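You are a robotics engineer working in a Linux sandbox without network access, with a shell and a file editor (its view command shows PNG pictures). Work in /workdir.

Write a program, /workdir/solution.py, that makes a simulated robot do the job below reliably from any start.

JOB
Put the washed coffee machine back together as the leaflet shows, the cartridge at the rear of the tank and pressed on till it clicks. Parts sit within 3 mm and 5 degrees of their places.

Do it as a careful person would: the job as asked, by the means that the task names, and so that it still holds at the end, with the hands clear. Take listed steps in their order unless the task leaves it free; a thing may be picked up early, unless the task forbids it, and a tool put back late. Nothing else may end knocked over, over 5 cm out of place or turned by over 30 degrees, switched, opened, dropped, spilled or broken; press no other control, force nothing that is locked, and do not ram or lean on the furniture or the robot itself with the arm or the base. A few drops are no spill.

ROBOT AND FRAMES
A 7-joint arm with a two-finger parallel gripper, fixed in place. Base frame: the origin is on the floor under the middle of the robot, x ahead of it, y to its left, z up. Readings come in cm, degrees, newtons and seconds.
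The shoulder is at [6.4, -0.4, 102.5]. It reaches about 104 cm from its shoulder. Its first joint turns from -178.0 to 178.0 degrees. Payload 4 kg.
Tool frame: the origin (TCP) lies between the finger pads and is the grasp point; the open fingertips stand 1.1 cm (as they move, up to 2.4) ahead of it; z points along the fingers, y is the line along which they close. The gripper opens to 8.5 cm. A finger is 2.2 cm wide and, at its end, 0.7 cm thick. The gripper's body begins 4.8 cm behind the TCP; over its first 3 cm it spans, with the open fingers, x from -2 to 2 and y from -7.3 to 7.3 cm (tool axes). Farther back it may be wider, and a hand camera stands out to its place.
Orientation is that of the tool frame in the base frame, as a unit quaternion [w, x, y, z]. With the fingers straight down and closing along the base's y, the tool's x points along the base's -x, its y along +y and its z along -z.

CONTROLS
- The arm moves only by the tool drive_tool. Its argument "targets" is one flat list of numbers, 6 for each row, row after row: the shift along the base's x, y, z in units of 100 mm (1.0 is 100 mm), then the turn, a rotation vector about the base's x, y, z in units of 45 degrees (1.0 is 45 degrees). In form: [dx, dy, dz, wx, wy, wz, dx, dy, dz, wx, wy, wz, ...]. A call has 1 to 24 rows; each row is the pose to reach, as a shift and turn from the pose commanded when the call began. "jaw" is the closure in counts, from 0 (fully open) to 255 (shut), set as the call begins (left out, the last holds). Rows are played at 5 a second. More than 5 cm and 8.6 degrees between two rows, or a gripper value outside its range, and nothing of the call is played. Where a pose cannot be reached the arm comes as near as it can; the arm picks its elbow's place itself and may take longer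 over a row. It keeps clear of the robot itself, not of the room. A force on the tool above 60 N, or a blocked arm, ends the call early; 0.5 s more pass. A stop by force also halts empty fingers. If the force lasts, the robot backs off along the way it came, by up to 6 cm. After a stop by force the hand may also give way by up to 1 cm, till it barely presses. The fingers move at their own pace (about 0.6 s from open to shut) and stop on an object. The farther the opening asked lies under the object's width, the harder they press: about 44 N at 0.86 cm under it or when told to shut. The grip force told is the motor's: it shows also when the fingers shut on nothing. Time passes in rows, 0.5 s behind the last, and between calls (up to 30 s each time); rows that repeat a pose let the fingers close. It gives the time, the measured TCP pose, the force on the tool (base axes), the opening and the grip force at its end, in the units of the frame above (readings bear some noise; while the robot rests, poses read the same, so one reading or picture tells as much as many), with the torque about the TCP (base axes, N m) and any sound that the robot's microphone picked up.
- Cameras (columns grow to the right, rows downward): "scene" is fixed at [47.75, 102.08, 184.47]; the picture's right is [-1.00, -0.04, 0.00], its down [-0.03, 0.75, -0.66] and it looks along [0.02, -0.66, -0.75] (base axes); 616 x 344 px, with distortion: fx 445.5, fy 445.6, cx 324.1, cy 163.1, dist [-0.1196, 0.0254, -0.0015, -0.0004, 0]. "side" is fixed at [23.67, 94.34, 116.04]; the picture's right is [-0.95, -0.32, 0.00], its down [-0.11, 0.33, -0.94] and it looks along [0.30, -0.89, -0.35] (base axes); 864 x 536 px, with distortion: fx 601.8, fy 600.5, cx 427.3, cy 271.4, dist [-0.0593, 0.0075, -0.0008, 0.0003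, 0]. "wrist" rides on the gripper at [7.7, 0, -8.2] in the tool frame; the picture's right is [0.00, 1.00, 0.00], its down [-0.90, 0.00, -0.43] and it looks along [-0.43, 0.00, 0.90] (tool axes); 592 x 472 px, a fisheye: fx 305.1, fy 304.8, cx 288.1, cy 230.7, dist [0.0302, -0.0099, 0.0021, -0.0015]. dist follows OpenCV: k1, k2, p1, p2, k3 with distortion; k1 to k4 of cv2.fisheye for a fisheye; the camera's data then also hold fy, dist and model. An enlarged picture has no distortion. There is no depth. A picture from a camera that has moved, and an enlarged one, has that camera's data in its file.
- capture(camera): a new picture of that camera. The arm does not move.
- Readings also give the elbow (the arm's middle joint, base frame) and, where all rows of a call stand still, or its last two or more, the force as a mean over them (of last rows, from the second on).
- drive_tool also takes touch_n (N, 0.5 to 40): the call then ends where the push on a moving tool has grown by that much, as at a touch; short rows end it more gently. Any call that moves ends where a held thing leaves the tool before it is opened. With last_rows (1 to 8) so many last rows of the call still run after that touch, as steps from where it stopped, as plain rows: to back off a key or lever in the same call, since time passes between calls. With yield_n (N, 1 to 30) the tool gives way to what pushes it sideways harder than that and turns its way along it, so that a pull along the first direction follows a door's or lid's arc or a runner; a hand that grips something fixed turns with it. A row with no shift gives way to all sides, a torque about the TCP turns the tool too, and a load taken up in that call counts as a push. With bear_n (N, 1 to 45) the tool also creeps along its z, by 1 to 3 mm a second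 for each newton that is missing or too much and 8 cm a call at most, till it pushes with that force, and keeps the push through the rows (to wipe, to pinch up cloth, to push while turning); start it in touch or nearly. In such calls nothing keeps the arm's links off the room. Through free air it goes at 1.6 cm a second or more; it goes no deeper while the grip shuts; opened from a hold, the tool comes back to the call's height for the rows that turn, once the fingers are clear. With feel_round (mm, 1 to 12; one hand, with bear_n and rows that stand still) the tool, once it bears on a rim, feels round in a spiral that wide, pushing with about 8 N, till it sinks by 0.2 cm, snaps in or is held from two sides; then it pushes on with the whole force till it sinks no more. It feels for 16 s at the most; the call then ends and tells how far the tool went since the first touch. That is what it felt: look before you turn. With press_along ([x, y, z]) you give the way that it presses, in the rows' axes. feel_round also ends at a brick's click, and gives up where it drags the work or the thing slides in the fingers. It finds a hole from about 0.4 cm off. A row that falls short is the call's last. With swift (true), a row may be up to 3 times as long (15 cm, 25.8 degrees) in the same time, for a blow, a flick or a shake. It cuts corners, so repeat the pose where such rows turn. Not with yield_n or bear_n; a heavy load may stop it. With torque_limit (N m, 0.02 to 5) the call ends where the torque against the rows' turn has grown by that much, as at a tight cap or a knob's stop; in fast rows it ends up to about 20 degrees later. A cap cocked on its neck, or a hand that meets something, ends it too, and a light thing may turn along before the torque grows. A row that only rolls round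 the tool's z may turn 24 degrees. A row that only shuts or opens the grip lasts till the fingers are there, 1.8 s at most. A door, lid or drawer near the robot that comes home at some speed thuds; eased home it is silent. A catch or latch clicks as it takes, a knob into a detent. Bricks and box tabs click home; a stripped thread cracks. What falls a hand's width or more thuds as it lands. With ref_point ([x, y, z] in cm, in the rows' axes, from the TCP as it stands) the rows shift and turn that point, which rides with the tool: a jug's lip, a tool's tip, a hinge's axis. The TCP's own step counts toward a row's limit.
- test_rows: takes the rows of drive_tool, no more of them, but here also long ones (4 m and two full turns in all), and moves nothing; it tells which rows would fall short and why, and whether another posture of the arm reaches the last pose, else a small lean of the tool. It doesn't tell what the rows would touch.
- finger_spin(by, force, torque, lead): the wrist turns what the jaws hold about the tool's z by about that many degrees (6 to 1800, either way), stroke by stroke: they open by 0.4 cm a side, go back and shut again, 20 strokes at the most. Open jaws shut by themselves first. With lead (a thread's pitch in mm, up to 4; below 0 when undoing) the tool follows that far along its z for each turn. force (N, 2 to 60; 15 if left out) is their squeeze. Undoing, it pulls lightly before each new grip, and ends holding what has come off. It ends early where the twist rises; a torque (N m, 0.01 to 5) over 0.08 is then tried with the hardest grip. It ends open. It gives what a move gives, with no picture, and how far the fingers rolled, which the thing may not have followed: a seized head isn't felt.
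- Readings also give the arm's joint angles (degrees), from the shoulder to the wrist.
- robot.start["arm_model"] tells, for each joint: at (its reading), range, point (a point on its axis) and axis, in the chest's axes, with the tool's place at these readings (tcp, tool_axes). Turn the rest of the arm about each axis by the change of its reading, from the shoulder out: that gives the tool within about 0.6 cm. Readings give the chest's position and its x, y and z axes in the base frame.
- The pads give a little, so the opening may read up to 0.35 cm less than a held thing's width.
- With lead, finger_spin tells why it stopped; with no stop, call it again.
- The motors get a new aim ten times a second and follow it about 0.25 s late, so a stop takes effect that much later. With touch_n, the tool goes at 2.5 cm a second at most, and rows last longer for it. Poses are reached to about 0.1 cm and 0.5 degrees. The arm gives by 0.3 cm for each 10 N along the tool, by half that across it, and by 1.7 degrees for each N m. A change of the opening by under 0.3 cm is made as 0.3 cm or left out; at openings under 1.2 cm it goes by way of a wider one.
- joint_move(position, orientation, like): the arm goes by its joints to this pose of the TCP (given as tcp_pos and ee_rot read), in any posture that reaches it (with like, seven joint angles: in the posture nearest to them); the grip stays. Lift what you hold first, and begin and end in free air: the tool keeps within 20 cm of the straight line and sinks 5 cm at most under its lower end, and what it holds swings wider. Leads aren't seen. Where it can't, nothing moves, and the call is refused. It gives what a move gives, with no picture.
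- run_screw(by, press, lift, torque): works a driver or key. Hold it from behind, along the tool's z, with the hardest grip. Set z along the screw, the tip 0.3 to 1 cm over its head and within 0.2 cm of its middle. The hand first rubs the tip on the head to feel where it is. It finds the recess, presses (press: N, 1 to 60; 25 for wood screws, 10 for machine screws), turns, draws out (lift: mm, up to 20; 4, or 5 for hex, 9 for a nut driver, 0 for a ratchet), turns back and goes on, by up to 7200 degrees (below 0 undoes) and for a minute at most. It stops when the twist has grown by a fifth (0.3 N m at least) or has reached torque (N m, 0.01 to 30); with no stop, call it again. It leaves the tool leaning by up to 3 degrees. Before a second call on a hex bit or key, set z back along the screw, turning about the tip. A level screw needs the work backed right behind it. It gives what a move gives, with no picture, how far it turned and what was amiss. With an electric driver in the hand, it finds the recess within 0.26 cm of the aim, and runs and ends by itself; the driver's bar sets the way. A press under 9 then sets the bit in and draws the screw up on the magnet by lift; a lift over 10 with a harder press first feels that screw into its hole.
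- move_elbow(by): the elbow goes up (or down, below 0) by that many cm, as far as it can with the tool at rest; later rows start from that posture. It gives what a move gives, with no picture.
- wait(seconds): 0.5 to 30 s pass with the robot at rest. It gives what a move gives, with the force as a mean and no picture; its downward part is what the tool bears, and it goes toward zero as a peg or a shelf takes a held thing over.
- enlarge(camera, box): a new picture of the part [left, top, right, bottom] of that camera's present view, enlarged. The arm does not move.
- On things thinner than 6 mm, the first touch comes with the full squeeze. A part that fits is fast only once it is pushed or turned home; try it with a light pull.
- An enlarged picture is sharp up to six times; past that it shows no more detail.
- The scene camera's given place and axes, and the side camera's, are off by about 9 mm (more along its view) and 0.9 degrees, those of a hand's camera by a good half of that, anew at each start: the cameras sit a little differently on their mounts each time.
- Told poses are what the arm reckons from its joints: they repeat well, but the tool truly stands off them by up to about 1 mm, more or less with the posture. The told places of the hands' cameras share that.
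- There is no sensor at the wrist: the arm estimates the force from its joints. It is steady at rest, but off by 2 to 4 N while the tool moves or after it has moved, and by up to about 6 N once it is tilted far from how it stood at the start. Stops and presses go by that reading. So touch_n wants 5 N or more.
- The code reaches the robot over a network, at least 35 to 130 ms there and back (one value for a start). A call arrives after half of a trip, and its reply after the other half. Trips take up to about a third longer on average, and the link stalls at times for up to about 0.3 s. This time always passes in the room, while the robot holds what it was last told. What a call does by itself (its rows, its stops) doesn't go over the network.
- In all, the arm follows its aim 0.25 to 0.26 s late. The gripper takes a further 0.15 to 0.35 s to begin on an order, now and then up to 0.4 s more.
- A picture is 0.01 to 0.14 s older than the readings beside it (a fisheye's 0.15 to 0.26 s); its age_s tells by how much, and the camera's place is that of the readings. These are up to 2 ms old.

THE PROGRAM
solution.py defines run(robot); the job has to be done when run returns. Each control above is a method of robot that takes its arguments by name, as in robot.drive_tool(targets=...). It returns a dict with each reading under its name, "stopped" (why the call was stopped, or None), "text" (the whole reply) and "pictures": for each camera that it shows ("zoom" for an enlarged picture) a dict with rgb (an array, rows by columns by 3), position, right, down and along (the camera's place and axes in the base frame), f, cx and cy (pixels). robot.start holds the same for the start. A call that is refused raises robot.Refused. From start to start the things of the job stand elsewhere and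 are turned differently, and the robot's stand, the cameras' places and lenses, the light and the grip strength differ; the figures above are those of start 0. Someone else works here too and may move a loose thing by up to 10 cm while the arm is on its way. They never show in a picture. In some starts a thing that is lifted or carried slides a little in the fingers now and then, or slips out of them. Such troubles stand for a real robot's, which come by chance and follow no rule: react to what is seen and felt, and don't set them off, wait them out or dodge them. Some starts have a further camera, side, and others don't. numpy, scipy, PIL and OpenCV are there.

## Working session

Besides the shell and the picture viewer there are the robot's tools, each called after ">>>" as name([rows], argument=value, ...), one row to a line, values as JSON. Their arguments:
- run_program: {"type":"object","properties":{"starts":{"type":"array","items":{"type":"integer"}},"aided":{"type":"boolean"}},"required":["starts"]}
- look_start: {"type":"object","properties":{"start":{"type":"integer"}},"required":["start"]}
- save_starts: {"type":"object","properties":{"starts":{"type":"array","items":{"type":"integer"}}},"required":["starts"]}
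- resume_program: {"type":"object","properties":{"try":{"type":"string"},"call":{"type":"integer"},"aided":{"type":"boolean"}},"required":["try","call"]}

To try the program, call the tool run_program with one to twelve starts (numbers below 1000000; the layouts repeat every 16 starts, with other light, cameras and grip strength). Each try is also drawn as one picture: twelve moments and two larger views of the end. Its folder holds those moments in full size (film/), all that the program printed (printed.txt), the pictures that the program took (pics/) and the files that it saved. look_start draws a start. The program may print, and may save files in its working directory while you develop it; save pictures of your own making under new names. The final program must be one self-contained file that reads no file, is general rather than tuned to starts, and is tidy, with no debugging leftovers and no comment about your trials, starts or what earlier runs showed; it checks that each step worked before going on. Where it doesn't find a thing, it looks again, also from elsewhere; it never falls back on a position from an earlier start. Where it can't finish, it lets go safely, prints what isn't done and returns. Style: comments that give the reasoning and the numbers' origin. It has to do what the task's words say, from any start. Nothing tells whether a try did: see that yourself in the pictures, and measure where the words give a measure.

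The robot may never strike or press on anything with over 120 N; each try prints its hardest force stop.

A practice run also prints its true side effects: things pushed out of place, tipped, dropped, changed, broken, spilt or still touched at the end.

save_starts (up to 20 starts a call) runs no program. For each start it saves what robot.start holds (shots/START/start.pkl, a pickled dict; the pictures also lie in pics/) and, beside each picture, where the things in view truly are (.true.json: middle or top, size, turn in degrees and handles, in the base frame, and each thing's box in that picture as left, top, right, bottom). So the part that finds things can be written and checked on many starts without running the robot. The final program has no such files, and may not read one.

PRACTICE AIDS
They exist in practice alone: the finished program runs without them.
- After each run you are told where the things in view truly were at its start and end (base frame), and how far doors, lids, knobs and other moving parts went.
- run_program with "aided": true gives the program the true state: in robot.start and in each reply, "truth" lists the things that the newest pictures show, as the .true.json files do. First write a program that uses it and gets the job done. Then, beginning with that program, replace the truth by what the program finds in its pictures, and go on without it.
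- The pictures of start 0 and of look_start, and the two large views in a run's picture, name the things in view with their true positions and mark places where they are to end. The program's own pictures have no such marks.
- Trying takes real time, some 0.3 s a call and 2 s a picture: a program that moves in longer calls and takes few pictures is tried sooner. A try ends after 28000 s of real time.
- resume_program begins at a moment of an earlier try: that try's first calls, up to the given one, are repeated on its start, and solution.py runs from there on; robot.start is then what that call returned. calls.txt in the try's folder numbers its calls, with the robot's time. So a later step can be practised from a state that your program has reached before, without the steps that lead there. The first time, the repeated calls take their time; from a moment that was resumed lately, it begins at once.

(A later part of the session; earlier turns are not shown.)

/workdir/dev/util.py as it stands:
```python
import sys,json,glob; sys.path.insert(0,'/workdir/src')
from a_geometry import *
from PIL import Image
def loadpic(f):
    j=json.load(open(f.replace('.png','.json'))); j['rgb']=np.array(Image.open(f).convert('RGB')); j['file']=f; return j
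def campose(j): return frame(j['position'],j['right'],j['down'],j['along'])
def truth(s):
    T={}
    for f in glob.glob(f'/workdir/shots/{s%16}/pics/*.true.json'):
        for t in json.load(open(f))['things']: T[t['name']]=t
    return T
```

```bash
cd /workdir && cat base.py && cat dump.py && python3 dump.py | head -150
```

```text
import numpy as np, cv2, time
from scipy.spatial.transform import Rotation as Rot
from PIL import Image

def q2R(q): return Rot.from_quat([q[1],q[2],q[3],q[0]]).as_matrix()
def R2q(R):
    x,y,z,w=Rot.from_matrix(R).as_quat(); return [float(w),float(x),float(y),float(z)]
def rz(a): return Rot.from_euler('z',a,degrees=True).as_matrix()
def ry(a): return Rot.from_euler('y',a,degrees=True).as_matrix()
def rx(a): return Rot.from_euler('x',a,degrees=True).as_matrix()
DOWN=np.diag([-1.,1.,-1.])
CAM_P=np.array([7.7,0,-8.2]); CAM_R=np.array([[0,1,0],[-0.9027,0,-0.4304],[-0.4304,0,0.9027]]).T
class Arm:
    def __init__(s,robot):
        s.r=robot; s.last=robot.start
        s.p=np.array(robot.start['tcp_pos'],float); s.R=q2R(robot.start['ee_rot'])
    def go(s,p,R=None,step=4.5,astep=8,**kw):
        p=np.array(p,float); R=s.R if R is None else R
        while True:
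            d=p-s.p; w=Rot.from_matrix(R@s.R.T).as_rotvec(degrees=True)
            n=max(1,int(np.ceil(max(np.linalg.norm(d)/step,np.linalg.norm(w)/astep))))
            m=min(n,24)
            rows=[np.r_[d*(i+1)/n/10,w*(i+1)/n/45] for i in range(m)]
            s.last=s.r.drive_tool(targets=[float(v) for v in np.concatenate(rows)],**kw)
            if s.last['stopped']:
                print('stopped',s.last['stopped'],s.last['tcp_pos'])
                s.p=np.array(s.last['tcp_pos'],float); s.R=q2R(s.last['ee_rot']); return s.last
            s.p=s.p+d*m/n; s.R=Rot.from_rotvec(w*m/n,degrees=True).as_matrix()@s.R
            if m==n: return s.last
def look_pose(target,dist,az,el):
    """camera looks at target from dist, heading az, depression el"""
    a=np.array([np.cos(np.radians(az))*np.cos(np.radians(el)),np.sin(np.radians(az))*np.cos(np.radians(el)),-np.sin(np.radians(el))])
    right=np.array([-np.sin(np.radians(az)),np.cos(np.radians(az)),0])
    down=np.cross(a,right)
    Rc=np.array([right,down,a]).T
    R=Rc@CAM_R.T
    R=Rot.from_matrix(R).as_matrix()
    return np.array(target)-a*dist-R@CAM_P,R
def proj_fish(pic,P):
    d=np.array(P,float)-pic['position']; v=np.array([d@pic['right'],d@pic['down'],d@pic['along']])
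    r=np.hypot(v[0],v[1]); th=np.arctan2(r,v[2]); k=pic['dist']
    td=th*(1+k[0]*th**2+k[1]*th**4+k[2]*th**6+k[3]*th**8)
    return np.array([pic['cx']+pic['f']*td*v[0]/max(r,1e-9),pic['cy']+pic['fy']*td*v[1]/max(r,1e-9)])
def cam_now(robot,A):
    w=dict(robot.start['pictures']['wrist']); R=q2R(A.last['ee_rot']); Rc=R@CAM_R
    w.update(position=np.array(A.last['tcp_pos'])+R@CAM_P,right=Rc[:,0],down=Rc[:,1],along=Rc[:,2]); return w
def zoom_at(robot,A,P,rad):
    w=cam_now(robot,A); c=proj_fish(w,P); h=w['f']*rad/np.linalg.norm(np.array(P)-w['position'])
    h=min(max(h,20),235); c=np.clip(c,h,[592-h,472-h])
    return robot.enlarge(camera='wrist',box=[int(c[0]-h),int(c[1]-h),int(c[0]+h),int(c[1]+h)])
def wrap(a): return (a+180)%360-180
def split(R):
    """R = tilt * rz(psi) * flip, where psi is the heading of the tool's x"""
    z=R[:,2]; ax=np.cross([0,0,-1.],z); s=np.linalg.norm(ax)
    tv=ax/s*np.arctan2(s,-z[2]) if s>1e-9 else np.zeros(3)
    F=Rot.from_rotvec(-tv).as_matrix()@R
    return np.degrees(tv),np.degrees(np.arctan2(F[1,0],F[0,0]))
def join(tv,psi): return Rot.from_rotvec(tv,degrees=True).as_matrix()@rz(psi)@np.diag([1.,-1,-1])
def azim(p): return np.degrees(np.arctan2(p[1],p[0]-6))
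def play(A,poses,**kw):
    for i in range(0,len(poses),24):
        ch=poses[i:i+24]
        rows=[np.r_[(p-A.p)/10,Rot.from_matrix(R@A.R.T).as_rotvec(degrees=True)/45] for p,R in ch]
        A.last=A.r.drive_tool(targets=[float(v) for v in np.concatenate(rows)],**kw)
        if A.last['stopped'] or np.linalg.norm(ch[-1][0]-A.last['tcp_pos'])>1.2:
            print('stopped',A.last['text'])
            A.p=np.array(A.last['tcp_pos'],float); A.R=q2R(A.last['ee_rot']); return False
        A.p,A.R=ch[-1]
    return True
def travel(A,p,R,safe=104):
    p=np.array(p,float)
    t0,s0=split(A.R); t1,s1=split(R)
    q7=A.last['joint angles'][6]
    rel0=wrap(s0-azim(A.p))
    if abs(rel0-q7)>180: rel0+=360*np.sign(q7-rel0)
    s0=azim(A.p)+rel0; s1=azim(p)+wrap(s1-azim(p))
    a=np.r_[A.p[:2],max(safe,A.p[2])]; b=np.r_[p[:2],max(safe,p[2])]
    poses=[]
    def seg(p0,p1,ta,tb,sa,sb):
        n=int(np.ceil(max(np.linalg.norm(p1-p0)/4.5,(np.linalg.norm(tb-ta)+abs(sb-sa))/8)))
        for i in range(1,n+1):
            u=i/n; poses.append((p0+(p1-p0)*u,join(ta+(tb-ta)*u,sa+(sb-sa)*u)))
    seg(A.p,a,t0,t0,s0,s0); seg(a,b,t0,t1,s0,s1); seg(b,p,t1,t1,s1,s1)
    poses+= [(p,R)]*2
    ok=True
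    for i in range(0,len(poses),18):
        ok=ok and play(A,poses[i:i+18])
    return ok

def reachable(p,R):
    w=p-30.95*R[:,2]-np.array([6,0,102.5]); d=np.linalg.norm(w)
    if d>72 or d<27: return False
    u=w/d; up=np.array([0,0,1.])-u[2]*u; up/=np.linalg.norm(up)
    a=(42.08**2-31.43**2+d*d)/(2*d); e=a*u+np.sqrt(42.08**2-a*a)*up
    f=(w-e)/31.43
    return np.degrees(np.arccos(f@R[:,2]))<112
import json,pickle,glob
for s in range(16):
    d=pickle.load(open(f'shots/{s}/start.pkl','rb'))
    T={}
    for f in glob.glob(f'shots/{s}/pics/*.true.json'):
        for t in json.load(open(f))['things']: T[t['name']]=t
    print('=====',s,d['tcp_pos'],d['ee_rot'],d['chest position'],d['arm_model']['point'][1],{c:[round(float(x),1) for x in p['position']] for c,p in d['pictures'].items()})
    for n,t in T.items(): print('  ',n,t['centre'],t['size'],t['yaw'],t['tilt'],t['foot_top_z'], {k:v for k,v in t.items() if k not in ('name','centre','size','yaw','tilt','foot_top_z','box')} or '')
===== 0 [35.49, 29.17, 110.68] [0.0, 0.0, 1.0, 0.0] [-0.01, 0.0, 102.48] [6.38, -0.38, 0.0] {'scene': [47.8, 102.1, 184.5], 'wrist': [27.8, 29.2, 118.8], 'side': [23.7, 94.3, 116.0]}
   coffee machine [64.1, 0.5, 82.5] [25.0, 14.0, 17.0] -98.0 0 [74.0, 91.0] 
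   water tank [76.9, 21.0, 79.0] [5.8, 11.0, 10.0] -115.0 0 [74.0, 84.0] 
   riser pipe [48.5, 34.5, 80.2] [1.2, 1.2, 11.7] -90.0 0 [74.4, 86.1] 
   tank lid [66.4, 38.0, 75.2] [5.8, 11.0, 2.5] -22.0 0 [74.0, 76.5] 
   coffee jug [72.1, -21.6, 78.0] [13.1, 9.2, 8.0] -87.0 0 [74.0, 82.0] 
   jug lid [70.1, -44.0, 75.1] [7.6, 7.4, 2.2] -160.0 0 [74.0, 76.2] 
   mixing tube [48.5, 27.5, 78.6] [2.2, 2.1, 8.5] -90.0 0 [74.4, 82.9] 
   basket bracket [44.3, -12.1, 75.4] [13.4, 8.6, 2.8] 141.0 0 [74.0, 76.8] 
   filter basket [46.5, -34.7, 77.0] [9.0, 9.0, 6.0] 117.0 0 [74.0, 80.0] 
   mesh filter [60.3, -22.6, 76.3] [7.3, 7.3, 4.7] 79.0 0 [74.0, 78.7] 
   basket lid [59.0, -33.5, 75.8] [9.2, 9.2, 3.7] -90.0 0 [74.0, 77.7] 
   outlet arm [48.2, 7.6, 75.2] [15.7, 2.2, 2.4] 88.0 0 [74.0, 76.4] 
   coffee scoop [53.7, 46.4, 74.9] [3.2, 1.8, 9.3] -43.0 90 [74.0, 75.8] 
   filter cartridge [57.3, 23.6, 75.3] [2.6, 2.6, 8.7] 75.0 90 [74.0, 76.6] 
   drying block [48.5, 27.5, 75.6] [19.0, 6.0, 3.2] -90.0 0 [74.0, 77.2] 
===== 1 [52.6, -1.61, 104.39] [0.0, 0.0, 1.0, 0.001] [-0.02, -0.0, 102.48] [6.38, 0.38, 0.0] {'scene': [19.2, 71.3, 149.4], 'wrist': [45.0, -1.6, 112.5], 'side': [-63.0, 178.4, 152.3]}
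   coffee machine [68.8, 2.3, 82.5] [25.0, 14.0, 17.0] -96.0 0 [74.0, 91.0] 
   water tank [67.3, 22.6, 79.0] [5.8, 11.0, 10.0] -90.0 0 [74.0, 84.0] 
   riser pipe [53.5, 34.5, 80.2] [1.2, 1.2, 11.7] -90.0 0 [74.4, 86.1] 
   tank lid [81.0, 28.3, 75.2] [5.8, 11.0, 2.5] 31.0 0 [74.0, 76.5] 
   coffee jug [74.2, -25.2, 78.0] [13.1, 9.2, 8.0] -87.0 0 [74.0, 82.0] 
   jug lid [74.7, -41.6, 75.1] [7.6, 7.4, 2.2] -76.0 0 [74.0, 76.2] 
   mixing tube [53.5, 27.5, 78.6] [2.2, 2.1, 8.5] -90.0 0 [74.4, 82.9] 
   basket bracket [50.4, -11.5, 75.4] [13.4, 8.6, 2.8] 165.0 0 [74.0, 76.8] 
   filter basket [50.9, -25.0, 77.0] [9.0, 9.0, 6.0] -78.0 0 [74.0, 80.0] 
   mesh filter [63.7, -18.9, 76.3] [7.3, 7.3, 4.7] -89.0 0 [74.0, 78.7] 
   basket lid [55.7, -39.3, 75.8] [9.2, 9.2, 3.7] 5.0 0 [74.0, 77.7] 
   outlet arm [53.9, 4.6, 75.2] [15.7, 2.2, 2.4] 107.0 0 [74.0, 76.4] 
   coffee scoop [57.6, 35.6, 74.9] [3.2, 1.8, 9.3] 17.0 90 [74.0, 75.8] 
   filter cartridge [62.8, 41.8, 75.3] [2.6, 2.6, 8.7] 93.0 90 [74.0, 76.6] 
   drying block [53.5, 27.5, 75.6] [19.0, 6.0, 3.2] -90.0 0 [74.0, 77.2] 
===== 2 [50.54, -9.71, 107.57] [0.001, -0.001, 1.0, 0.0] [0.0, -0.0, 102.48] [6.07, -0.53, 0.0] {'scene': [-25.6, 77.2, 175.8], 'wrist': [42.9, -9.8, 115.7], 'side': [-95.5, 151.5, 176.5]}
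   coffee machine [55.3, 1.0, 82.5] [25.0, 14.0, 17.0] -75.0 0 [74.0, 91.0] 
   water tank [75.4, 14.0, 79.0] [5.8, 11.0, 10.0] -128.0 0 [74.0, 84.0] 
   riser pipe [46.8, 35.7, 80.2] [1.2, 1.2, 11.7] -102.0 0 [74.4, 86.1] 
   tank lid [70.0, 25.4, 75.2] [5.8, 11.0, 2.5] -94.0 0 [74.0, 76.5] 
   coffee jug [60.9, -26.1, 78.0] [13.1, 9.2, 8.0] -105.0 0 [74.0, 82.0] 
   jug lid [63.7, -40.3, 75.1] [7.6, 7.4, 2.2] -98.0 0 [74.0, 76.2] 
   mixing tube [45.4, 28.8, 78.6] [2.2, 2.1, 8.5] -102.0 0 [74.4, 82.9] 
   basket bracket [38.0, -12.1, 75.4] [13.4, 8.6, 2.8] -90.0 0 [74.0, 76.8] 
   filter basket [36.0, -26.7, 77.0] [9.0, 9.0, 6.0] 63.0 0 [74.0, 80.0] 
   mesh filter [48.2, -21.9, 76.3] [7.3, 7.3, 4.7] -85.0 0 [74.0, 78.7] 
   basket lid [45.7, -44.0, 75.8] [9.2, 9.2, 3.7] 172.0 0 [74.0, 77.7] 
   outlet arm [37.3, 5.0, 75.2] [15.7, 2.2, 2.4] 130.0 0 [74.0, 76.4] 
   coffee scoop [33.7, 38.7, 74.9] [3.2, 1.8, 9.3] 60.0 90 [74.0, 75.8] 
   filter cartridge [52.8, 51.3, 75.3] [2.6, 2.6, 8.7] -121.0 90 [74.0, 76.6] 
   leaflet [82.5, -21.2, 87.3] [42.0, 19.3, 26.5] -86.0 0 [74.0, 100.5] 
===== 3 [42.9, 16.58, 108.02] [0.0, 0.0, 1.0, 0.0] [0.01, 0.0, 102.48] [6.01, -0.54, 0.0] {'scene': [-35.2, 43.7, 177.2], 'wrist': [35.1, 16.7, 116.1], 'side': [-27.3, 45.8, 113.1]}
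   coffee machine [69.2, 29.6, 82.5] [25.0, 14.0, 17.0] -41.0 0 [74.0, 91.0] 
   water tank [58.2, 47.9, 79.0] [5.8, 11.0, 10.0] -60.0 0 [74.0, 84.0] 
   riser pipe [29.5, 34.4, 80.2] [1.2, 1.2, 11.7] -49.0 0 [74.4, 86.1] 
   tank lid [47.3, 55.0, 75.2] [5.8, 11.0, 2.5] -109.0 0 [74.0, 76.5] 
   coffee jug [86.3, 11.6, 78.0] [13.1, 9.2, 8.0] -52.0 0 [74.0, 82.0] 
   jug lid [98.2, 5.9, 75.1] [7.6, 7.4, 2.2] 136.0 0 [74.0, 76.2] 
   mixing tube [34.2, 29.2, 78.6] [2.2, 2.1, 8.5] -49.0 0 [74.4, 82.9] 
   basket bracket [60.1, 4.7, 75.4] [13.4, 8.6, 2.8] -45.0 0 [74.0, 76.8] 
   filter basket [71.7, -7.2, 77.0] [9.0, 9.0, 6.0] -40.0 0 [74.0, 80.0] 
   mesh filter [67.1, 11.3, 76.3] [7.3, 7.3, 4.7] -46.0 0 [74.0, 78.7] 
   basket lid [88.8, -10.7, 75.8] [9.2, 9.2, 3.7] -68.0 0 [74.0, 77.7] 
   outlet arm [52.6, 21.8, 75.2] [15.7, 2.2, 2.4] -41.0 0 [74.0, 76.4] 
   coffee scoop [47.2, 11.9, 74.9] [3.2, 1.8, 9.3] -31.0 90 [74.0, 75.8] 
   filter cartridge [46.2, 39.3, 75.3] [2.6, 2.6, 8.7] 59.0 90 [74.0, 76.6] 
   drying block [34.2, 29.2, 75.6] [19.0, 6.0, 3.2] -49.0 0 [74.0, 77.2] 
===== 4 [46.07, 15.74, 106.72] [0.0, 0.0, 1.0, 0.0] [-0.02, -0.01, 102.48] [5.89, -0.53, 0.0] {'scene': [17.7, 94.0, 149.9], 'wrist': [38.2, 15.7, 114.9], 'side': [-42.2, 158.6, 137.9]}
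   coffee machine [68.0, 15.0, 82.5] [25.0, 14.0, 17.0] -95.0 0 [74.0, 91.0] 
   water tank [66.5, 40.1, 79.0] [5.8, 11.0, 10.0] -86.0 0 [74.0, 84.0] 
   riser pipe [47.0, 47.5, 80.2] [1.2, 1.2, 11.7] -95.0 0 [74.4, 86.1] 
   tank lid [67.2, 52.2, 75.2] [5.8, 11.0, 2.5] -22.0 0 [74.0, 76.5] 
   coffee jug [71.0, -6.5, 78.0] [13.1, 9.2, 8.0] -90.0 0 [74.0, 82.0] 
   jug lid [72.2, -24.0, 75.1] [7.6, 7.4, 2.2] 141.0 0 [74.0, 76.2] 
   mixing tube [46.4, 40.5, 78.6] [2.2, 2.1, 8.5] -95.0 0 [74.4, 82.9] 
   basket bracket [48.0, 1.4, 75.4] [13.4, 8.6, 2.8] -88.0 0 [74.0, 76.8] 
   filter basket [46.2, -16.9, 77.0] [9.0, 9.0, 6.0] -128.0 0 [74.0, 80.0] 
   mesh filter [58.5, -6.0, 76.3] [7.3, 7.3, 4.7] -103.0 0 [74.0, 78.7] 
   basket lid [59.5, -18.1, 75.8] [9.2, 9.2, 3.7] -81.0 0 [74.0, 77.7] 
   outlet arm [50.1, 18.6, 75.2] [15.7, 2.2, 2.4] -62.0 0 [74.0, 76.4] 
   coffee scoop [51.0, 46.5, 75.0] [3.2, 1.8, 9.3] -11.0 86 [73.5, 76.5] 
   filter cartridge [49.6, 62.5, 75.3] [2.6, 2.6, 8.7] 122.0 90 [74.0, 76.6] 
   drying block [46.4, 40.5, 75.6] [19.0, 6.0, 3.2] -95.0 0 [74.0, 77.2] 
===== 5 [42.61, 17.31, 112.56] [0.0, 0.0, 1.0, 0.0] [0.01, -0.02, 102.48] [5.98, -0.54, 0.0] {'scene': [-10.8, 48.9, 157.0], 'wrist': [35.0, 17.4, 120.7], 'side': [28.7, 85.3, 128.9]}
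   coffee machine [54.5, 1.5, 82.5] [25.0, 14.0, 17.0] -90.0 0 [74.0, 91.0] 
   water tank [61.8, 20.2, 79.0] [5.8, 11.0, 10.0] 82.0 0 [74.0, 84.0] 
   riser pipe [36.3, 34.7, 80.2] [1.2, 1.2, 11.7] -93.0 0 [74.4, 86.1] 
   tank lid [68.9, 32.3, 75.2] [5.8, 11.0, 2.5] 2.0 0 [74.0, 76.5] 
   coffee jug [62.4, -20.2, 78.0] [13.1, 9.2, 8.0] -93.0 0 [74.0, 82.0] 
   jug lid [62.5, -33.7, 75.1] [7.6, 7.4, 2.2] -101.0 0 [74.0, 76.2] 
   mixing tube [36.0, 27.7, 78.6] [2.2, 2.1, 8.5] -93.0 0 [74.4, 82.9] 
   basket bracket [41.3, -12.5, 75.4] [13.4, 8.6, 2.8] -87.0 0 [74.0, 76.8] 
   filter basket [37.2, -38.5, 77.0] [9.0, 9.0, 6.0] 11.0 0 [74.0, 80.0] 
   mesh filter [67.1, -47.3, 76.3] [7.3, 7.3, 4.7] -128.0 0 [74.0, 78.7] 
   basket lid [49.9, -28.6, 75.8] [9.2, 9.2, 3.7] -77.0 0 [74.0, 77.7] 
   outlet arm [37.9, 6.5, 75.2] [15.7, 2.2, 2.4] -15.0 0 [74.0, 76.4] 
   coffee scoop [66.6, 3.0, 74.9] [3.2, 1.8, 9.3] 23.0 90 [74.0, 75.8] 
   filter cartridge [46.9, 23.0, 75.3] [2.6, 2.6, 8.7] 79.0 90 [74.0, 76.6] 
   drying block [36.0, 27.7, 75.6] [19.0, 6.0, 3.2] -93.0 0 [74.0, 77.2] 
===== 6 [45.95, -2.58, 104.4] [0.0, -0.001, 1.0, -0.001] [0.0, 0.01, 102.48] [6.44, 0.31, 0.0] {'scene': [33.5, 52.0, 167.9], 'wrist': [38.2, -2.5, 112.5], 'side': [-8.9, 100.3, 136.6]}
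   coffee machine [67.3, 10.4, 82.5] [25.0, 14.0, 17.0] 92.0 0 [74.0, 91.0] 
   water tank [83.9, 12.6, 79.0] [5.8, 11.0, 10.0] -13.0 0 [74.0, 84.0] 
   riser pipe [49.9, 41.8, 80.2] [1.2, 1.2, 11.7] -96.0 0 [74.4, 86.1] 
   tank lid [86.4, 30.0, 75.2] [5.8, 11.0, 2.5] -83.0 0 [74.0, 76.5] 
   coffee jug [75.8, -11.3, 78.0] [13.1, 9.2, 8.0] -78.0 0 [74.0, 82.0] 
   jug lid [67.5, -42.5, 75.1] [7.6, 7.4, 2.2] -105.0 0 [74.0, 76.2] 
   mixing tube [49.2, 34.8, 78.6] [2.2, 2.1, 8.5] -96.0 0 [74.4, 82.9] 
   basket bracket [54.0, -11.6, 75.4] [13.4, 8.6, 2.8] -92.0 0 [74.0, 76.8] 
   filter basket [49.6, -31.3, 77.0] [9.0, 9.0, 6.0] 144.0 0 [74.0, 80.0] 
   mesh filter [64.2, -9.7, 76.3] [7.3, 7.3, 4.7] 85.0 0 [74.0, 78.7] 
   basket lid [67.5, -25.7, 75.8] [9.2, 9.2, 3.7] 170.0 0 [74.0, 77.7] 
   outlet arm [51.5, 10.4, 75.2] [15.7, 2.2, 2.4] -134.0 0 [74.0, 76.4] 
   coffee scoop [54.0, 20.8, 74.9] [3.2, 1.8, 9.3] -62.0 90 [74.0, 75.8] 
   filter cartridge [64.7, 35.7, 75.3] [2.6, 2.6, 8.7] 75.0 90 [74.0, 76.6] 
===== 7 [43.38, 32.8, 105.43] [0.0, 0.0, 1.0, 0.0] [-0.02, 0.01, 102.48] [6.35, -0.41, 0.0] {'scene': [-48.5, 53.7, 190.9], 'wrist': [35.5, 32.8, 113.6], 'side': [-65.4, 95.7, 143.3]}
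   coffee machine [50.3, 38.7, 82.5] [25.0, 14.0, 17.0] -34.0 0 [74.0, 91.0] 
   water tank [40.1, 59.4, 79.0] [5.8, 11.0, 10.0] -155.0 0 [74.0, 84.0] 
   riser pipe [15.1, 52.1, 80.2] [1.2, 1.2, 11.7] -46.0 0 [74.4, 86.1] 
   tank lid [27.6, 74.7, 75.2] [5.8, 11.0, 2.5] 67.0 0 [74.0, 76.5] 
   coffee jug [75.7, 29.1, 78.0] [13.1, 9.2, 8.0] -43.0 0 [74.0, 82.0] 
   jug lid [87.2, 16.7, 75.1] [7.6, 7.4, 2.2] 92.0 0 [74.0, 76.2] 
   mixing tube [20.0, 47.0, 78.6] [2.2, 2.1, 8.5] -46.0 0 [74.4, 82.9] 
   basket bracket [47.7, 16.2, 75.4] [13.4, 8.6, 2.8] -49.0 0 [74.0, 76.8] 
   filter basket [57.8, 2.3, 77.0] [9.0, 9.0, 6.0] 85.0 0 [74.0, 80.0] 
   mesh filter [64.9, 22.6, 76.3] [7.3, 7.3, 4.7] 127.0 0 [74.0, 78.7] 
   basket lid [74.7, 7.5, 75.8] [9.2, 9.2, 3.7] -110.0 0 [74.0, 77.7] 
   outlet arm [31.0, 27.3, 75.2] [15.7, 2.2, 2.4] 137.0 0 [74.0, 76.4] 
   coffee scoop [33.8, 31.9, 74.9] [3.2, 1.8, 9.3] -133.0 90 [74.0, 75.8] 
   filter cartridge [21.9, 58.7, 75.3] [2.6, 2.6, 8.7] -112.0 90 [74.0, 76.6] 
   drying block [20.0, 47.0, 75.6] [19.0, 6.0, 3.2] -46.0 0 [74.0, 77.2] 
===== 8 [45.53, 6.44, 110.43] [0.0, 0.0, 1.0, 0.0] [-0.01, 0.01, 102.49] [5.71, -0.45, 0.0] {'scene': [75.5, 55.6, 173.8], 'wrist': [37.8, 6.3, 118.6], 'side': [-16.5, 66.7, 126.2]}
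   coffee machine [61.1, 0.8, 82.5] [25.0, 14.0, 17.0] -74.0 0 [74.0, 91.0] 
   water tank [59.5, 23.9, 79.0] [5.8, 11.0, 10.0] -176.0 0 [74.0, 84.0] 
   riser pipe [44.8, 22.8, 80.2] [1.2, 1.2, 11.7] -85.0 0 [74.4, 86.1] 
   tank lid [75.7, 34.5, 75.2] [5.8, 11.0, 2.5] -146.0 0 [74.0, 76.5] 
   coffee jug [65.9, -22.5, 78.0] [13.1, 9.2, 8.0] -94.0 0 [74.0, 82.0] 
   jug lid [66.0, -35.0, 75.1] [7.6, 7.4, 2.2] -90.0 0 [74.0, 76.2] 
   mixing tube [45.4, 15.9, 78.6] [2.2, 2.1, 8.5] -85.0 0 [74.4, 82.9] 
   basket bracket [42.3, -3.2, 75.4] [13.4, 8.6, 2.8] -91.0 0 [74.0, 76.8] 
   filter basket [38.8, -26.5, 77.0] [9.0, 9.0, 6.0] 29.0 0 [74.0, 80.0] 
   mesh filter [61.4, -49.7, 76.3] [7.3, 7.3, 4.7] 155.0 0 [74.0, 78.7] 
   basket lid [53.1, -37.1, 75.8] [9.2, 9.2, 3.7] -68.0 0 [74.0, 77.7] 
   outlet arm [51.2, 44.0, 75.2] [15.7, 2.2, 2.4] 120.0 0 [74.0, 76.4] 
   coffee scoop [38.9, 39.9, 74.9] [3.2, 1.8, 9.3] 151.0 90 [74.0, 75.8] 
   filter cartridge [40.4, 33.2, 75.3] [2.6, 2.6, 8.7] -104.0 90 [74.0, 76.6] 
   drying block [45.4, 15.9, 75.6] [19.0, 6.0, 3.2] -85.0 0 [74.0, 77.2] 
===== 9 [45.97, -2.38, 109.85] [0.001, -0.001, 1.0, 0.001] [-0.0, 0.01, 102.48] [6.44, 0.3, 0.0] {'scene': [14.6, 40.9, 173.8], 'wrist': [38.4, -2.5, 117.9], 'side': [-15.4, 148.1, 148.6]}
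   coffee machine [64.0, 2.1, 82.5] [25.0, 14.0, 17.0] -80.0 0 [74.0, 91.0] 
   water tank [63.4, 24.7, 79.0] [5.8, 11.0, 10.0] 97.0 0 [74.0, 84.0] 
   riser pipe [51.1, 34.0, 80.2] [1.2, 1.2, 11.7] -89.0 0 [74.4, 86.1] 
   tank lid [62.8, 35.5, 75.2] [5.8, 11.0, 2.5] -61.0 0 [74.0, 76.5] 
   coffee jug [72.3, -24.5, 78.0] [13.1, 9.2, 8.0] 74.0 0 [74.0, 82.0] 
   jug lid [52.4, -46.1, 75.1] [7.6, 7.4, 2.2] -46.0 0 [74.0, 76.2] Exception ignored on flushing sys.stdout:
BrokenPipeError: [Errno 32] Broken pipe
```

```bash
cd /workdir && python3 dump.py | sed -n '145,270p' | cut -c1-110
```

```text
   coffee machine [64.0, 2.1, 82.5] [25.0, 14.0, 17.0] -80.0 0 [74.0, 91.0] 
   water tank [63.4, 24.7, 79.0] [5.8, 11.0, 10.0] 97.0 0 [74.0, 84.0] 
   riser pipe [51.1, 34.0, 80.2] [1.2, 1.2, 11.7] -89.0 0 [74.4, 86.1] 
   tank lid [62.8, 35.5, 75.2] [5.8, 11.0, 2.5] -61.0 0 [74.0, 76.5] 
   coffee jug [72.3, -24.5, 78.0] [13.1, 9.2, 8.0] 74.0 0 [74.0, 82.0] 
   jug lid [52.4, -46.1, 75.1] [7.6, 7.4, 2.2] -46.0 0 [74.0, 76.2] 
   mixing tube [51.2, 27.0, 78.6] [2.2, 2.1, 8.5] -89.0 0 [74.4, 82.9] 
   basket bracket [47.6, -12.8, 75.4] [13.4, 8.6, 2.8] -91.0 0 [74.0, 76.8] 
   filter basket [46.1, -28.9, 77.0] [9.0, 9.0, 6.0] -10.0 0 [74.0, 80.0] 
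   mesh filter [48.2, 7.4, 76.3] [7.3, 7.3, 4.7] 147.0 0 [74.0, 78.7] 
   basket lid [59.3, -30.9, 75.8] [9.2, 9.2, 3.7] 94.0 0 [74.0, 77.7] 
   outlet arm [42.8, 36.7, 75.2] [15.7, 2.2, 2.4] 92.0 0 [74.0, 76.4] 
   coffee scoop [76.3, 25.1, 74.9] [3.2, 1.8, 9.3] 96.0 90 [74.0, 75.8] 
   filter cartridge [61.1, 47.0, 75.3] [2.6, 2.6, 8.7] -154.0 90 [74.0, 76.6] 
===== 10 [44.73, 10.63, 112.59] [0.0, -0.002, 1.0, 0.0] [0.0, -0.0, 102.49] [5.75, -0.47, 0.0] {'scene': [9.6,
   coffee machine [59.4, -6.3, 82.5] [25.0, 14.0, 17.0] -92.0 0 [74.0, 91.0] 
   water tank [59.0, 15.4, 79.0] [5.8, 11.0, 10.0] -98.0 0 [74.0, 84.0] 
   riser pipe [42.6, 33.8, 80.2] [1.2, 1.2, 11.7] -98.0 0 [74.4, 86.1] 
   tank lid [72.1, 31.0, 75.2] [5.8, 11.0, 2.5] 95.0 0 [74.0, 76.5] 
   coffee jug [63.6, -32.6, 78.0] [13.1, 9.2, 8.0] -172.0 0 [74.0, 82.0] 
   jug lid [66.9, -45.8, 75.1] [7.6, 7.4, 2.2] -67.0 0 [74.0, 76.2] 
   mixing tube [41.7, 26.9, 78.6] [2.2, 2.1, 8.5] -98.0 0 [74.4, 82.9] 
   basket bracket [40.5, -17.8, 75.4] [13.4, 8.6, 2.8] -147.0 0 [74.0, 76.8] 
   filter basket [44.6, -32.5, 77.0] [9.0, 9.0, 6.0] -70.0 0 [74.0, 80.0] 
   mesh filter [42.3, 1.2, 76.3] [7.3, 7.3, 4.7] -84.0 0 [74.0, 78.7] 
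   basket lid [52.9, -45.1, 75.8] [9.2, 9.2, 3.7] -96.0 0 [74.0, 77.7] 
   outlet arm [75.8, 15.7, 75.2] [15.7, 2.2, 2.4] 81.0 0 [74.0, 76.4] 
   coffee scoop [49.8, 13.2, 74.9] [3.2, 1.8, 9.3] -3.0 90 [74.0, 75.8] 
   filter cartridge [65.9, 40.6, 75.3] [2.6, 2.6, 8.7] -52.0 90 [74.0, 76.6] 
   drying block [41.7, 26.9, 75.6] [19.0, 6.0, 3.2] -98.0 0 [74.0, 77.2] 
===== 11 [43.07, 16.19, 103.37] [0.001, 0.0, 1.0, 0.0] [-0.01, 0.02, 102.48] [5.96, -0.54, 0.0] {'scene': [-29
   coffee machine [55.3, 41.6, 82.5] [25.0, 14.0, 17.0] -49.0 0 [74.0, 91.0] 
   water tank [39.2, 52.9, 79.0] [5.8, 11.0, 10.0] 149.0 0 [74.0, 84.0] 
   riser pipe [18.0, 51.6, 80.2] [1.2, 1.2, 11.7] -40.0 0 [74.4, 86.1] 
   tank lid [35.5, 70.0, 75.2] [5.8, 11.0, 2.5] -26.0 0 [74.0, 76.5] 
   coffee jug [77.2, 29.6, 78.0] [13.1, 9.2, 8.0] -69.0 0 [74.0, 82.0] 
   jug lid [84.6, 13.1, 75.1] [7.6, 7.4, 2.2] 99.0 0 [74.0, 76.2] 
   mixing tube [23.3, 47.1, 78.6] [2.2, 2.1, 8.5] -40.0 0 [74.4, 82.9] 
   basket bracket [47.3, 18.2, 75.4] [13.4, 8.6, 2.8] -47.0 0 [74.0, 76.8] 
   filter basket [59.3, 4.7, 77.0] [9.0, 9.0, 6.0] -75.0 0 [74.0, 80.0] 
   mesh filter [63.8, 20.8, 76.3] [7.3, 7.3, 4.7] -63.0 0 [74.0, 78.7] 
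   basket lid [73.8, -4.2, 75.8] [9.2, 9.2, 3.7] -175.0 0 [74.0, 77.7] 
   outlet arm [36.6, 30.7, 75.2] [15.7, 2.2, 2.4] -171.0 0 [74.0, 76.4] 
   coffee scoop [6.9, 58.1, 74.9] [3.2, 1.8, 9.3] 58.0 90 [74.0, 75.8] 
   filter cartridge [15.4, 66.5, 75.3] [2.6, 2.6, 8.7] -176.0 90 [74.0, 76.6] 
===== 12 [32.65, 32.39, 108.15] [0.0, -0.001, 1.0, 0.0] [0.01, 0.0, 102.47] [6.39, -0.37, 0.0] {'scene': [29.0
   coffee machine [67.9, 17.8, 82.5] [25.0, 14.0, 17.0] -89.0 0 [74.0, 91.0] 
   water tank [74.8, 36.7, 79.0] [5.8, 11.0, 10.0] -98.0 0 [74.0, 84.0] 
   riser pipe [50.2, 52.2, 80.2] [1.2, 1.2, 11.7] -85.0 0 [74.4, 86.1] 
   tank lid [65.5, 57.1, 75.2] [5.8, 11.0, 2.5] 8.0 0 [74.0, 76.5] 
   coffee jug [76.6, -3.3, 78.0] [13.1, 9.2, 8.0] 8.0 0 [74.0, 82.0] 
   jug lid [65.5, -34.3, 75.1] [7.6, 7.4, 2.2] -176.0 0 [74.0, 76.2] 
   mixing tube [50.9, 45.2, 78.6] [2.2, 2.1, 8.5] -85.0 0 [74.4, 82.9] 
   basket bracket [51.9, -0.4, 75.4] [13.4, 8.6, 2.8] -91.0 0 [74.0, 76.8] 
   filter basket [52.3, -19.1, 77.0] [9.0, 9.0, 6.0] 108.0 0 [74.0, 80.0] 
   mesh filter [63.0, -0.4, 76.3] [7.3, 7.3, 4.7] -95.0 0 [74.0, 78.7] 
   basket lid [72.4, -16.9, 75.8] [9.2, 9.2, 3.7] -99.0 0 [74.0, 77.7] 
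   outlet arm [51.7, 23.2, 75.2] [15.7, 2.2, 2.4] -140.0 0 [74.0, 76.4] 
   coffee scoop [48.4, 35.6, 75.1] [3.2, 1.8, 9.3] -166.0 86 [73.5, 76.6] 
   filter cartridge [62.0, 42.1, 75.3] [2.6, 2.6, 8.7] 67.0 90 [74.0, 76.6] 
   drying block [50.9, 45.2, 75.6] [19.0, 6.0, 3.2] -85.0 0 [74.0, 77.2] 
===== 13 [46.53, 28.14, 101.74] [0.001, 0.0, 1.0, 0.001] [-0.01, 0.01, 102.47] [6.24, -0.48, 0.0] {'scene': [2
   coffee machine [67.3, 0.5, 82.5] [25.0, 14.0, 17.0] -91.0 0 [74.0, 91.0] 
   water tank [66.3, 19.5, 79.0] [5.8, 11.0, 10.0] -74.0 0 [74.0, 84.0] 
   riser pipe [49.3, 29.8, 80.2] [1.2, 1.2, 11.7] -81.0 0 [74.4, 86.1] 
   tank lid [53.2, 3.8, 75.2] [5.8, 11.0, 2.5] 150.0 0 [74.0, 76.5] 
   coffee jug [79.6, -21.8, 78.0] [13.1, 9.2, 8.0] 171.0 0 [74.0, 82.0] 
   jug lid [76.7, -43.4, 75.1] [7.6, 7.4, 2.2] 121.0 0 [74.0, 76.2] 
   mixing tube [50.3, 22.9, 78.6] [2.2, 2.1, 8.5] -81.0 0 [74.4, 82.9] 
   basket bracket [52.4, -11.7, 75.4] [13.4, 8.6, 2.8] -92.0 0 [74.0, 76.8] 
   filter basket [52.9, -26.2, 77.0] [9.0, 9.0, 6.0] -81.0 0 [74.0, 80.0] 
   mesh filter [64.2, -22.4, 76.3] [7.3, 7.3, 4.7] -95.0 0 [74.0, 78.7] 
   basket lid [62.1, -42.0, 75.8] [9.2, 9.2, 3.7] -143.0 0 [74.0, 77.7] 
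   outlet arm [78.1, 26.6, 75.2] [15.7, 2.2, 2.4] 112.0 0 [74.0, 76.4] 
   coffee scoop [79.3, 7.9, 74.9] [3.2, 1.8, 9.3] -45.0 90 [74.0, 75.8] 
   filter cartridge [60.4, 46.3, 75.3] [2.6, 2.6, 8.7] -41.0 90 [74.0, 76.6] 
   drying block [50.3, 22.9, 75.6] [19.0, 6.0, 3.2] -81.0 0 [74.0, 77.2] 
===== 14 [32.35, 37.15, 101.63] [0.0, 0.0, 1.0, 0.0] [0.0, -0.0, 102.49] [6.42, -0.34, 0.0] {'scene': [20.6, -
   coffee machine [68.9, -3.2, 82.5] [25.0, 14.0, 17.0] -88.0 0 [74.0, 91.0] 
   water tank [71.7, 20.4, 79.0] [5.8, 11.0, 10.0] 69.0 0 [74.0, 84.0] 
   riser pipe [60.5, 30.1, 80.2] [1.2, 1.2, 11.7] -93.0 0 [74.4, 86.1] 
   tank lid [56.7, 43.0, 75.2] [5.8, 11.0, 2.5] 159.0 0 [74.0, 76.5] 
   coffee jug [77.4, -27.1, 78.0] [13.1, 9.2, 8.0] 20.0 0 [74.0, 82.0] 
   jug lid [79.6, -43.4, 75.1] [7.6, 7.4, 2.2] -172.0 0 [74.0, 76.2] 
   mixing tube [60.1, 23.1, 78.6] [2.2, 2.1, 8.5] -93.0 0 [74.4, 82.9] 
   basket bracket [52.6, -10.9, 75.4] [13.4, 8.6, 2.8] -76.0 0 [74.0, 76.8] 
   filter basket [50.3, -37.6, 77.0] [9.0, 9.0, 6.0] -121.0 0 [74.0, 80.0] 
   mesh filter [62.3, -24.7, 76.3] [7.3, 7.3, 4.7] -82.0 0 [74.0, 78.7] 
   basket lid [63.5, -45.7, 75.8] [9.2, 9.2, 3.7] 175.0 0 [74.0, 77.7] 
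   outlet arm [80.1, 5.1, 75.2] [15.7, 2.2, 2.4] -93.0 0 [74.0, 76.4] 
   coffee scoop [47.8, 7.1, 74.9] [3.2, 1.8, 9.3] 28.0 90 [74.0, 75.8] 
   filter cartridge [48.5, 19.5, 75.3] [2.6, 2.6, 8.7] -24.0 90 [74.0, 76.6] 
   drying block [60.1, 23.1, 75.6] [19.0, 6.0, 3.2] -93.0 0 [74.0, 77.2] 
===== 15 [34.11, 31.13, 110.03] [0.0, -0.001, 1.0, 0.0] [0.01, -0.01, 102.48] [6.4, -0.36, 0.0] {'scene': [91.
   coffee machine [79.1, 17.0, 82.5] [25.0, 14.0, 17.0] -1.0 0 [74.0, 91.0] 
   water tank [65.7, 32.5, 79.0] [5.8, 11.0, 10.0] -149.0 0 [74.0, 84.0] 
   riser pipe [50.7, 38.3, 80.2] [1.2, 1.2, 11.7] -95.0 0 [74.4, 86.1] 
   tank lid [71.3, 50.3, 75.2] [5.8, 11.0, 2.5] -40.0 0 [74.0, 76.5] 
   coffee jug [70.8, -20.9, 78.0] [13.1, 9.2, 8.0] -67.0 0 [74.0, 82.0] 
   jug lid [74.4, -40.6, 75.1] [7.6, 7.4, 2.2] -56.0 0 [74.0, 76.2] 
   mixing tube [50.1, 31.3, 78.6] [2.2, 2.1, 8.5] -95.0 0 [74.4, 82.9] 
   basket bracket [65.5, -0.7, 75.4] [13.4, 8.6, 2.8] 20.0 0 [74.0, 76.8] 
   filter basket [43.8, -12.1, 77.0] [9.0, 9.0, 6.0] 35.0 0 [74.0, 80.0] 
   mesh filter [57.5, -15.0, 76.3] [7.3, 7.3, 4.7] -103.0 0 [74.0, 78.7] 
   basket lid [52.7, -38.3, 75.8] [9.2, 9.2, 3.7] 56.0 0 [74.0, 77.7] 
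   outlet arm [53.5, 8.3, 75.2] [15.7, 2.2, 2.4] -98.0 0 [74.0, 76.4] 
   coffee scoop [40.4, 20.0, 74.9] [3.2, 1.8, 9.3] -49.0 90 [74.0, 75.8] 
   filter cartridge [56.1, 51.5, 75.3] [2.6, 2.6, 8.7] 101.0 90 [74.0, 76.6] 
   drying block [50.1, 31.3, 75.6] [19.0, 6.0, 3.2] -95.0 0 [74.0, 77.2] 
```

View /workdir/start0/pics/000_scene.png

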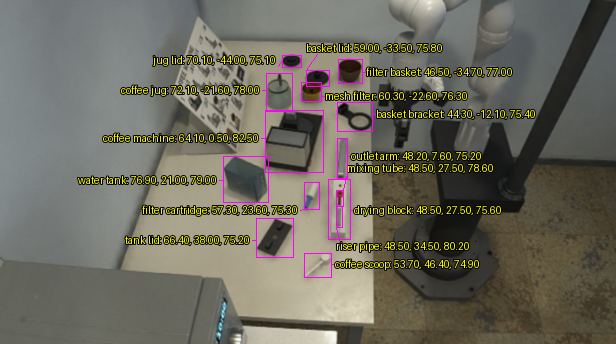

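```bash
cd /workdir && cat mont.py dev/overlay0.py && ls runs/005_start2/pics | head -30 && python3 -c "
import pickle
d=pickle.load(open('shots/0/start.pkl','rb'))
for k,v in d.items():
    if k!='pictures': print(k,':',v)
for c,p in d['pictures'].items(): print(c,{k:(v if k!='rgb' else v.shape) for k,v in p.items()})
"
```

```text
import sys,glob,numpy as np
from PIL import Image,ImageDraw
def mont(files,out='tmp/a.png',cols=3,size=592,rot=0,gain=1.0,gamma=1.0):
    ims=[]
    for f in files:
        im=Image.open(f).convert('RGB').rotate(rot)
        s=size/max(im.size); im=im.resize((int(im.size[0]*s),int(im.size[1]*s)),Image.LANCZOS)
        a=np.clip((np.array(im)/255.)**gamma*gain*255,0,255).astype(np.uint8); im=Image.fromarray(a)
        ImageDraw.Draw(im).text((3,3),f.split('/')[-1],fill=(255,0,255)); ims.append(im)
    h=max(i.size[1] for i in ims)
    W=Image.new('RGB',(size*min(cols,len(ims)),h*((len(ims)+cols-1)//cols)))
    for k,im in enumerate(ims): W.paste(im,(size*(k%cols),h*(k//cols)))
    W.save(out)
if __name__=='__main__':
    import argparse
    ap=argparse.ArgumentParser(); ap.add_argument('f',nargs='+'); ap.add_argument('-o',default='tmp/a.png'); ap.add_argument('-c',type=int,default=3); ap.add_argument('-s',type=int,default=592); ap.add_argument('-r',type=int,default=0); ap.add_argument('-g',type=float,default=1); ap.add_argument('-G',type=float,default=1)
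    a=ap.parse_args(); mont(a.f,a.o,a.c,a.s,a.r,a.g,a.G)
from util import *
import dims,pickle,os
T=truth(2); T['drying block']=dict(centre=[45.4,28.8,75.6],yaw=-102)
def P(n,dx=0,z=74,dy=0):
    t=T[n]; return shift(t['centre'][0],t['centre'][1],z)@turn(Z,t['yaw'])@shift(dx,dy,0)
parts={'machine':P('coffee machine'),'tank':P('water tank'),'tank_lid':P('tank lid'),'cartridge':P('filter cartridge',z=75.3)@turn(Z,0)@turn(Y,90)@shift(0,0,-4.35),
 'pipe':P('riser pipe',z=74.4),'tube':P('mixing tube',z=74.4),'block':P('drying block'),'scoop':P('coffee scoop',z=74.9)@turn(X,90)@shift(0,0,-4.65),'arm':P('outlet arm',-6.75),
 'bracket':P('basket bracket',-5.55),'basket':P('filter basket'),'mesh':P('mesh filter'),'blid':P('basket lid'),'jlid':P('jug lid'),'jug':P('coffee jug',-1.95)}
files=sorted(glob.glob('/workdir/runs/005_start2/pics/*zoom.png'))
def draw(f,poses,models,mount=np.eye(4),sc=2):
    j=loadpic(f); C=campose(j)@mount
    im=cv2.resize(((j['rgb']/255.)**0.7*255).astype(np.uint8),None,fx=sc,fy=sc,interpolation=cv2.INTER_CUBIC)
    for n,Tp in poses.items():
        M=inv(C)@Tp; 
        if M[2,3]<5: continue
        eye=inv(M)[:3,3]
        c=models[n].contour(eye,M[2,3]/j['f']*4); p=apply(M,c['points']); uv=p[:,:2]/p[:,2:]*j['f']+[j['cx'],j['cy']]
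        for (u,v),o in zip((uv+.5)*sc-.5,c['outline']):
            if 0<u<2000 and 0<v<2000: cv2.circle(im,(int(round(u)),int(round(v))),1,(0,255,0) if o else (255,0,255),-1)
    return im
if __name__=='__main__':
    models={n:Model(getattr(dims,n)(dims.D())) for n in parts}
    ims=[draw(files[i],parts,models,sc=1) for i in (0,1,3,5,10,20,24,26,30,33,43,49)]
    Image.fromarray(np.vstack([np.hstack(ims[i:i+4]) for i in range(0,12,4)])).resize((1920,1440)).save('/workdir/tmp/a.png')
000_scene.json
000_scene.png
000_side.json
000_side.png
000_wrist.json
000_wrist.png
004_zoom.json
004_zoom.png
007_zoom.json
007_zoom.png
012_zoom.json
012_zoom.png
019_zoom.json
019_zoom.png
023_zoom.json
023_zoom.png
029_zoom.json
029_zoom.png
036_zoom.json
036_zoom.png
040_zoom.json
040_zoom.png
047_zoom.json
047_zoom.png
054_zoom.json
054_zoom.png
059_zoom.json
059_zoom.png
066_zoom.json
066_zoom.png
stopped : None
text : time_s: 0.0
tcp_pos: [35.49, 29.17, 110.68]
ee_rot: [0.0, 0.0, 1.0, 0.0]
contact_force: [0.0, 0.0, 0.0]
wrist_torque: [0.0, 0.0, 0.0]
gripper_width: 8.51
grip_force: 0.0
joint angles: [44.6, 13.9, 0.1, 79.2, 0.0, 86.9, 135.6]
elbow: [13.6, 6.7, 143.3]
chest position: [-0.01, 0.0, 102.48]
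chest axes: [[1.0, 0.0, 0.0], [0.0, 1.0, 0.0], [0.0, 0.0, 1.0]]
time_s : 0.0
tcp_pos : [35.49, 29.17, 110.68]
ee_rot : [0.0, 0.0, 1.0, 0.0]
contact_force : [0.0, 0.0, 0.0]
wrist_torque : [0.0, 0.0, 0.0]
gripper_width : 8.51
grip_force : 0.0
joint angles : [44.6, 13.9, 0.1, 79.2, 0.0, 86.9, 135.6]
elbow : [13.6, 6.7, 143.3]
chest position : [-0.01, 0.0, 102.48]
chest axes : [[1.0, 0.0, 0.0], [0.0, 1.0, 0.0], [0.0, 0.0, 1.0]]
arm_model : {'at': [44.55, 13.92, 0.11, 79.19, -0.05, 86.92, 135.59], 'range': [[-175.0, 175.0], [-126.0, 126.0], [-175.0, 175.0], [2.0, 145.0], [-175.0, 175.0], [-117.0, 117.0], [-175.0, 175.0]], 'point': [[6.0, 0.0, -12.84], [6.38, -0.38, 0.0], [10.43, 2.71, 20.42], [13.59, 6.72, 40.84], [28.01, 21.75, 39.71], [35.55, 29.16, 39.13], [35.52, 29.18, 22.39]], 'axis': [[0.0, 0.0, 1.0], [-0.7015, 0.7126, 0.0], [-0.1714, -0.1688, -0.9706], [-0.7002, 0.714, -0.0005], [-0.7129, -0.6991, 0.0543], [-0.7001, 0.714, 0.0004], [0.0006, 0.0001, 1.0]], 'slides': [False, False, False, False, False, False, False], 'tcp': [35.51, 29.17, 8.18], 'tool_axes': [[-1.0, -0.0005, 0.0006], [-0.0005, 1.0, -0.0001], [-0.0006, -0.0001, -1.0]]}
scene {'position': array([ 47.75, 102.08, 184.47]), 'right': array([-0.9993, -0.0366,  0.    ]), 'down': array([-0.0275,  0.7507, -0.6601]), 'along': array([ 0.0242, -0.6596, -0.7512]), 'f': 445.5, 'cx': 324.1, 'cy': 163.1, 'fy': 445.6, 'dist': array([-0.1196,  0.0254, -0.0015, -0.0004,  0.    ]), 'model': 'radial', 'age_s': 0.016, 'rgb': (344, 616, 3)}
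wrist {'position': array([ 27.75,  29.25, 118.8 ]), 'right': array([-1.2e-03,  1.0e+00, -7.0e-04]), 'down': array([0.9027, 0.0014, 0.4304]), 'along': array([ 4.304e-01, -2.000e-04, -9.027e-01]), 'f': 305.1, 'cx': 288.1, 'cy': 230.7, 'fy': 304.8, 'dist': array([ 0.0302, -0.0099,  0.0021, -0.0015]), 'model': 'fisheye', 'age_s': 0.244, 'rgb': (472, 592, 3)}
side {'position': array([ 23.67,  94.34, 116.04]), 'right': array([-0.9471, -0.3208,  0.    ]), 'down': array([-0.1109,  0.3274, -0.9383]), 'along': array([ 0.301 , -0.8887, -0.3457]), 'f': 601.8, 'cx': 427.3, 'cy': 271.4, 'fy': 600.5, 'dist': array([-0.0593,  0.0075, -0.0008,  0.0003,  0.    ]), 'model': 'radial', 'age_s': 0.027, 'rgb': (536, 864, 3)}
```

```bash
cd /workdir && F=($(ls runs/005_start2/pics/*zoom.png)); python3 mont.py ${F[0]} ${F[1]} ${F[2]} ${F[3]} ${F[5]} ${F[10]} ${F[14]} ${F[20]} ${F[24]} ${F[26]} ${F[30]} ${F[33]} ${F[37]} ${F[43]} ${F[46]} ${F[49]} -c 4 -s 400 -r 180 -G 0.8 -o tmp/a.png; ls runs/004_start2/pics runs/003_start2/pics runs/002_start2/pics
```

```text
runs/002_start2/pics:
000_scene.json
000_scene.png
000_side.json
000_side.png
000_wrist.json
000_wrist.png
002_wrist.json
002_wrist.png
003_zoom.json
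003_zoom.png
004_zoom.json
004_zoom.png
005_zoom.json
005_zoom.png
006_zoom.json
006_zoom.png
007_zoom.json
007_zoom.png

runs/003_start2/pics:
000_scene.json
000_scene.png
000_side.json
000_side.png
000_wrist.json
000_wrist.png
003_zoom.json
003_zoom.png
007_zoom.json
007_zoom.png
010_zoom.json
010_zoom.png
014_zoom.json
014_zoom.png
017_zoom.json
017_zoom.png
021_zoom.json
021_zoom.png
024_zoom.json
024_zoom.png

runs/004_start2/pics:
000_scene.json
000_scene.png
000_side.json
000_side.png
000_wrist.json
000_wrist.png
004_zoom.json
004_zoom.png
007_zoom.json
007_zoom.png
013_zoom.json
013_zoom.png
017_zoom.json
017_zoom.png
```

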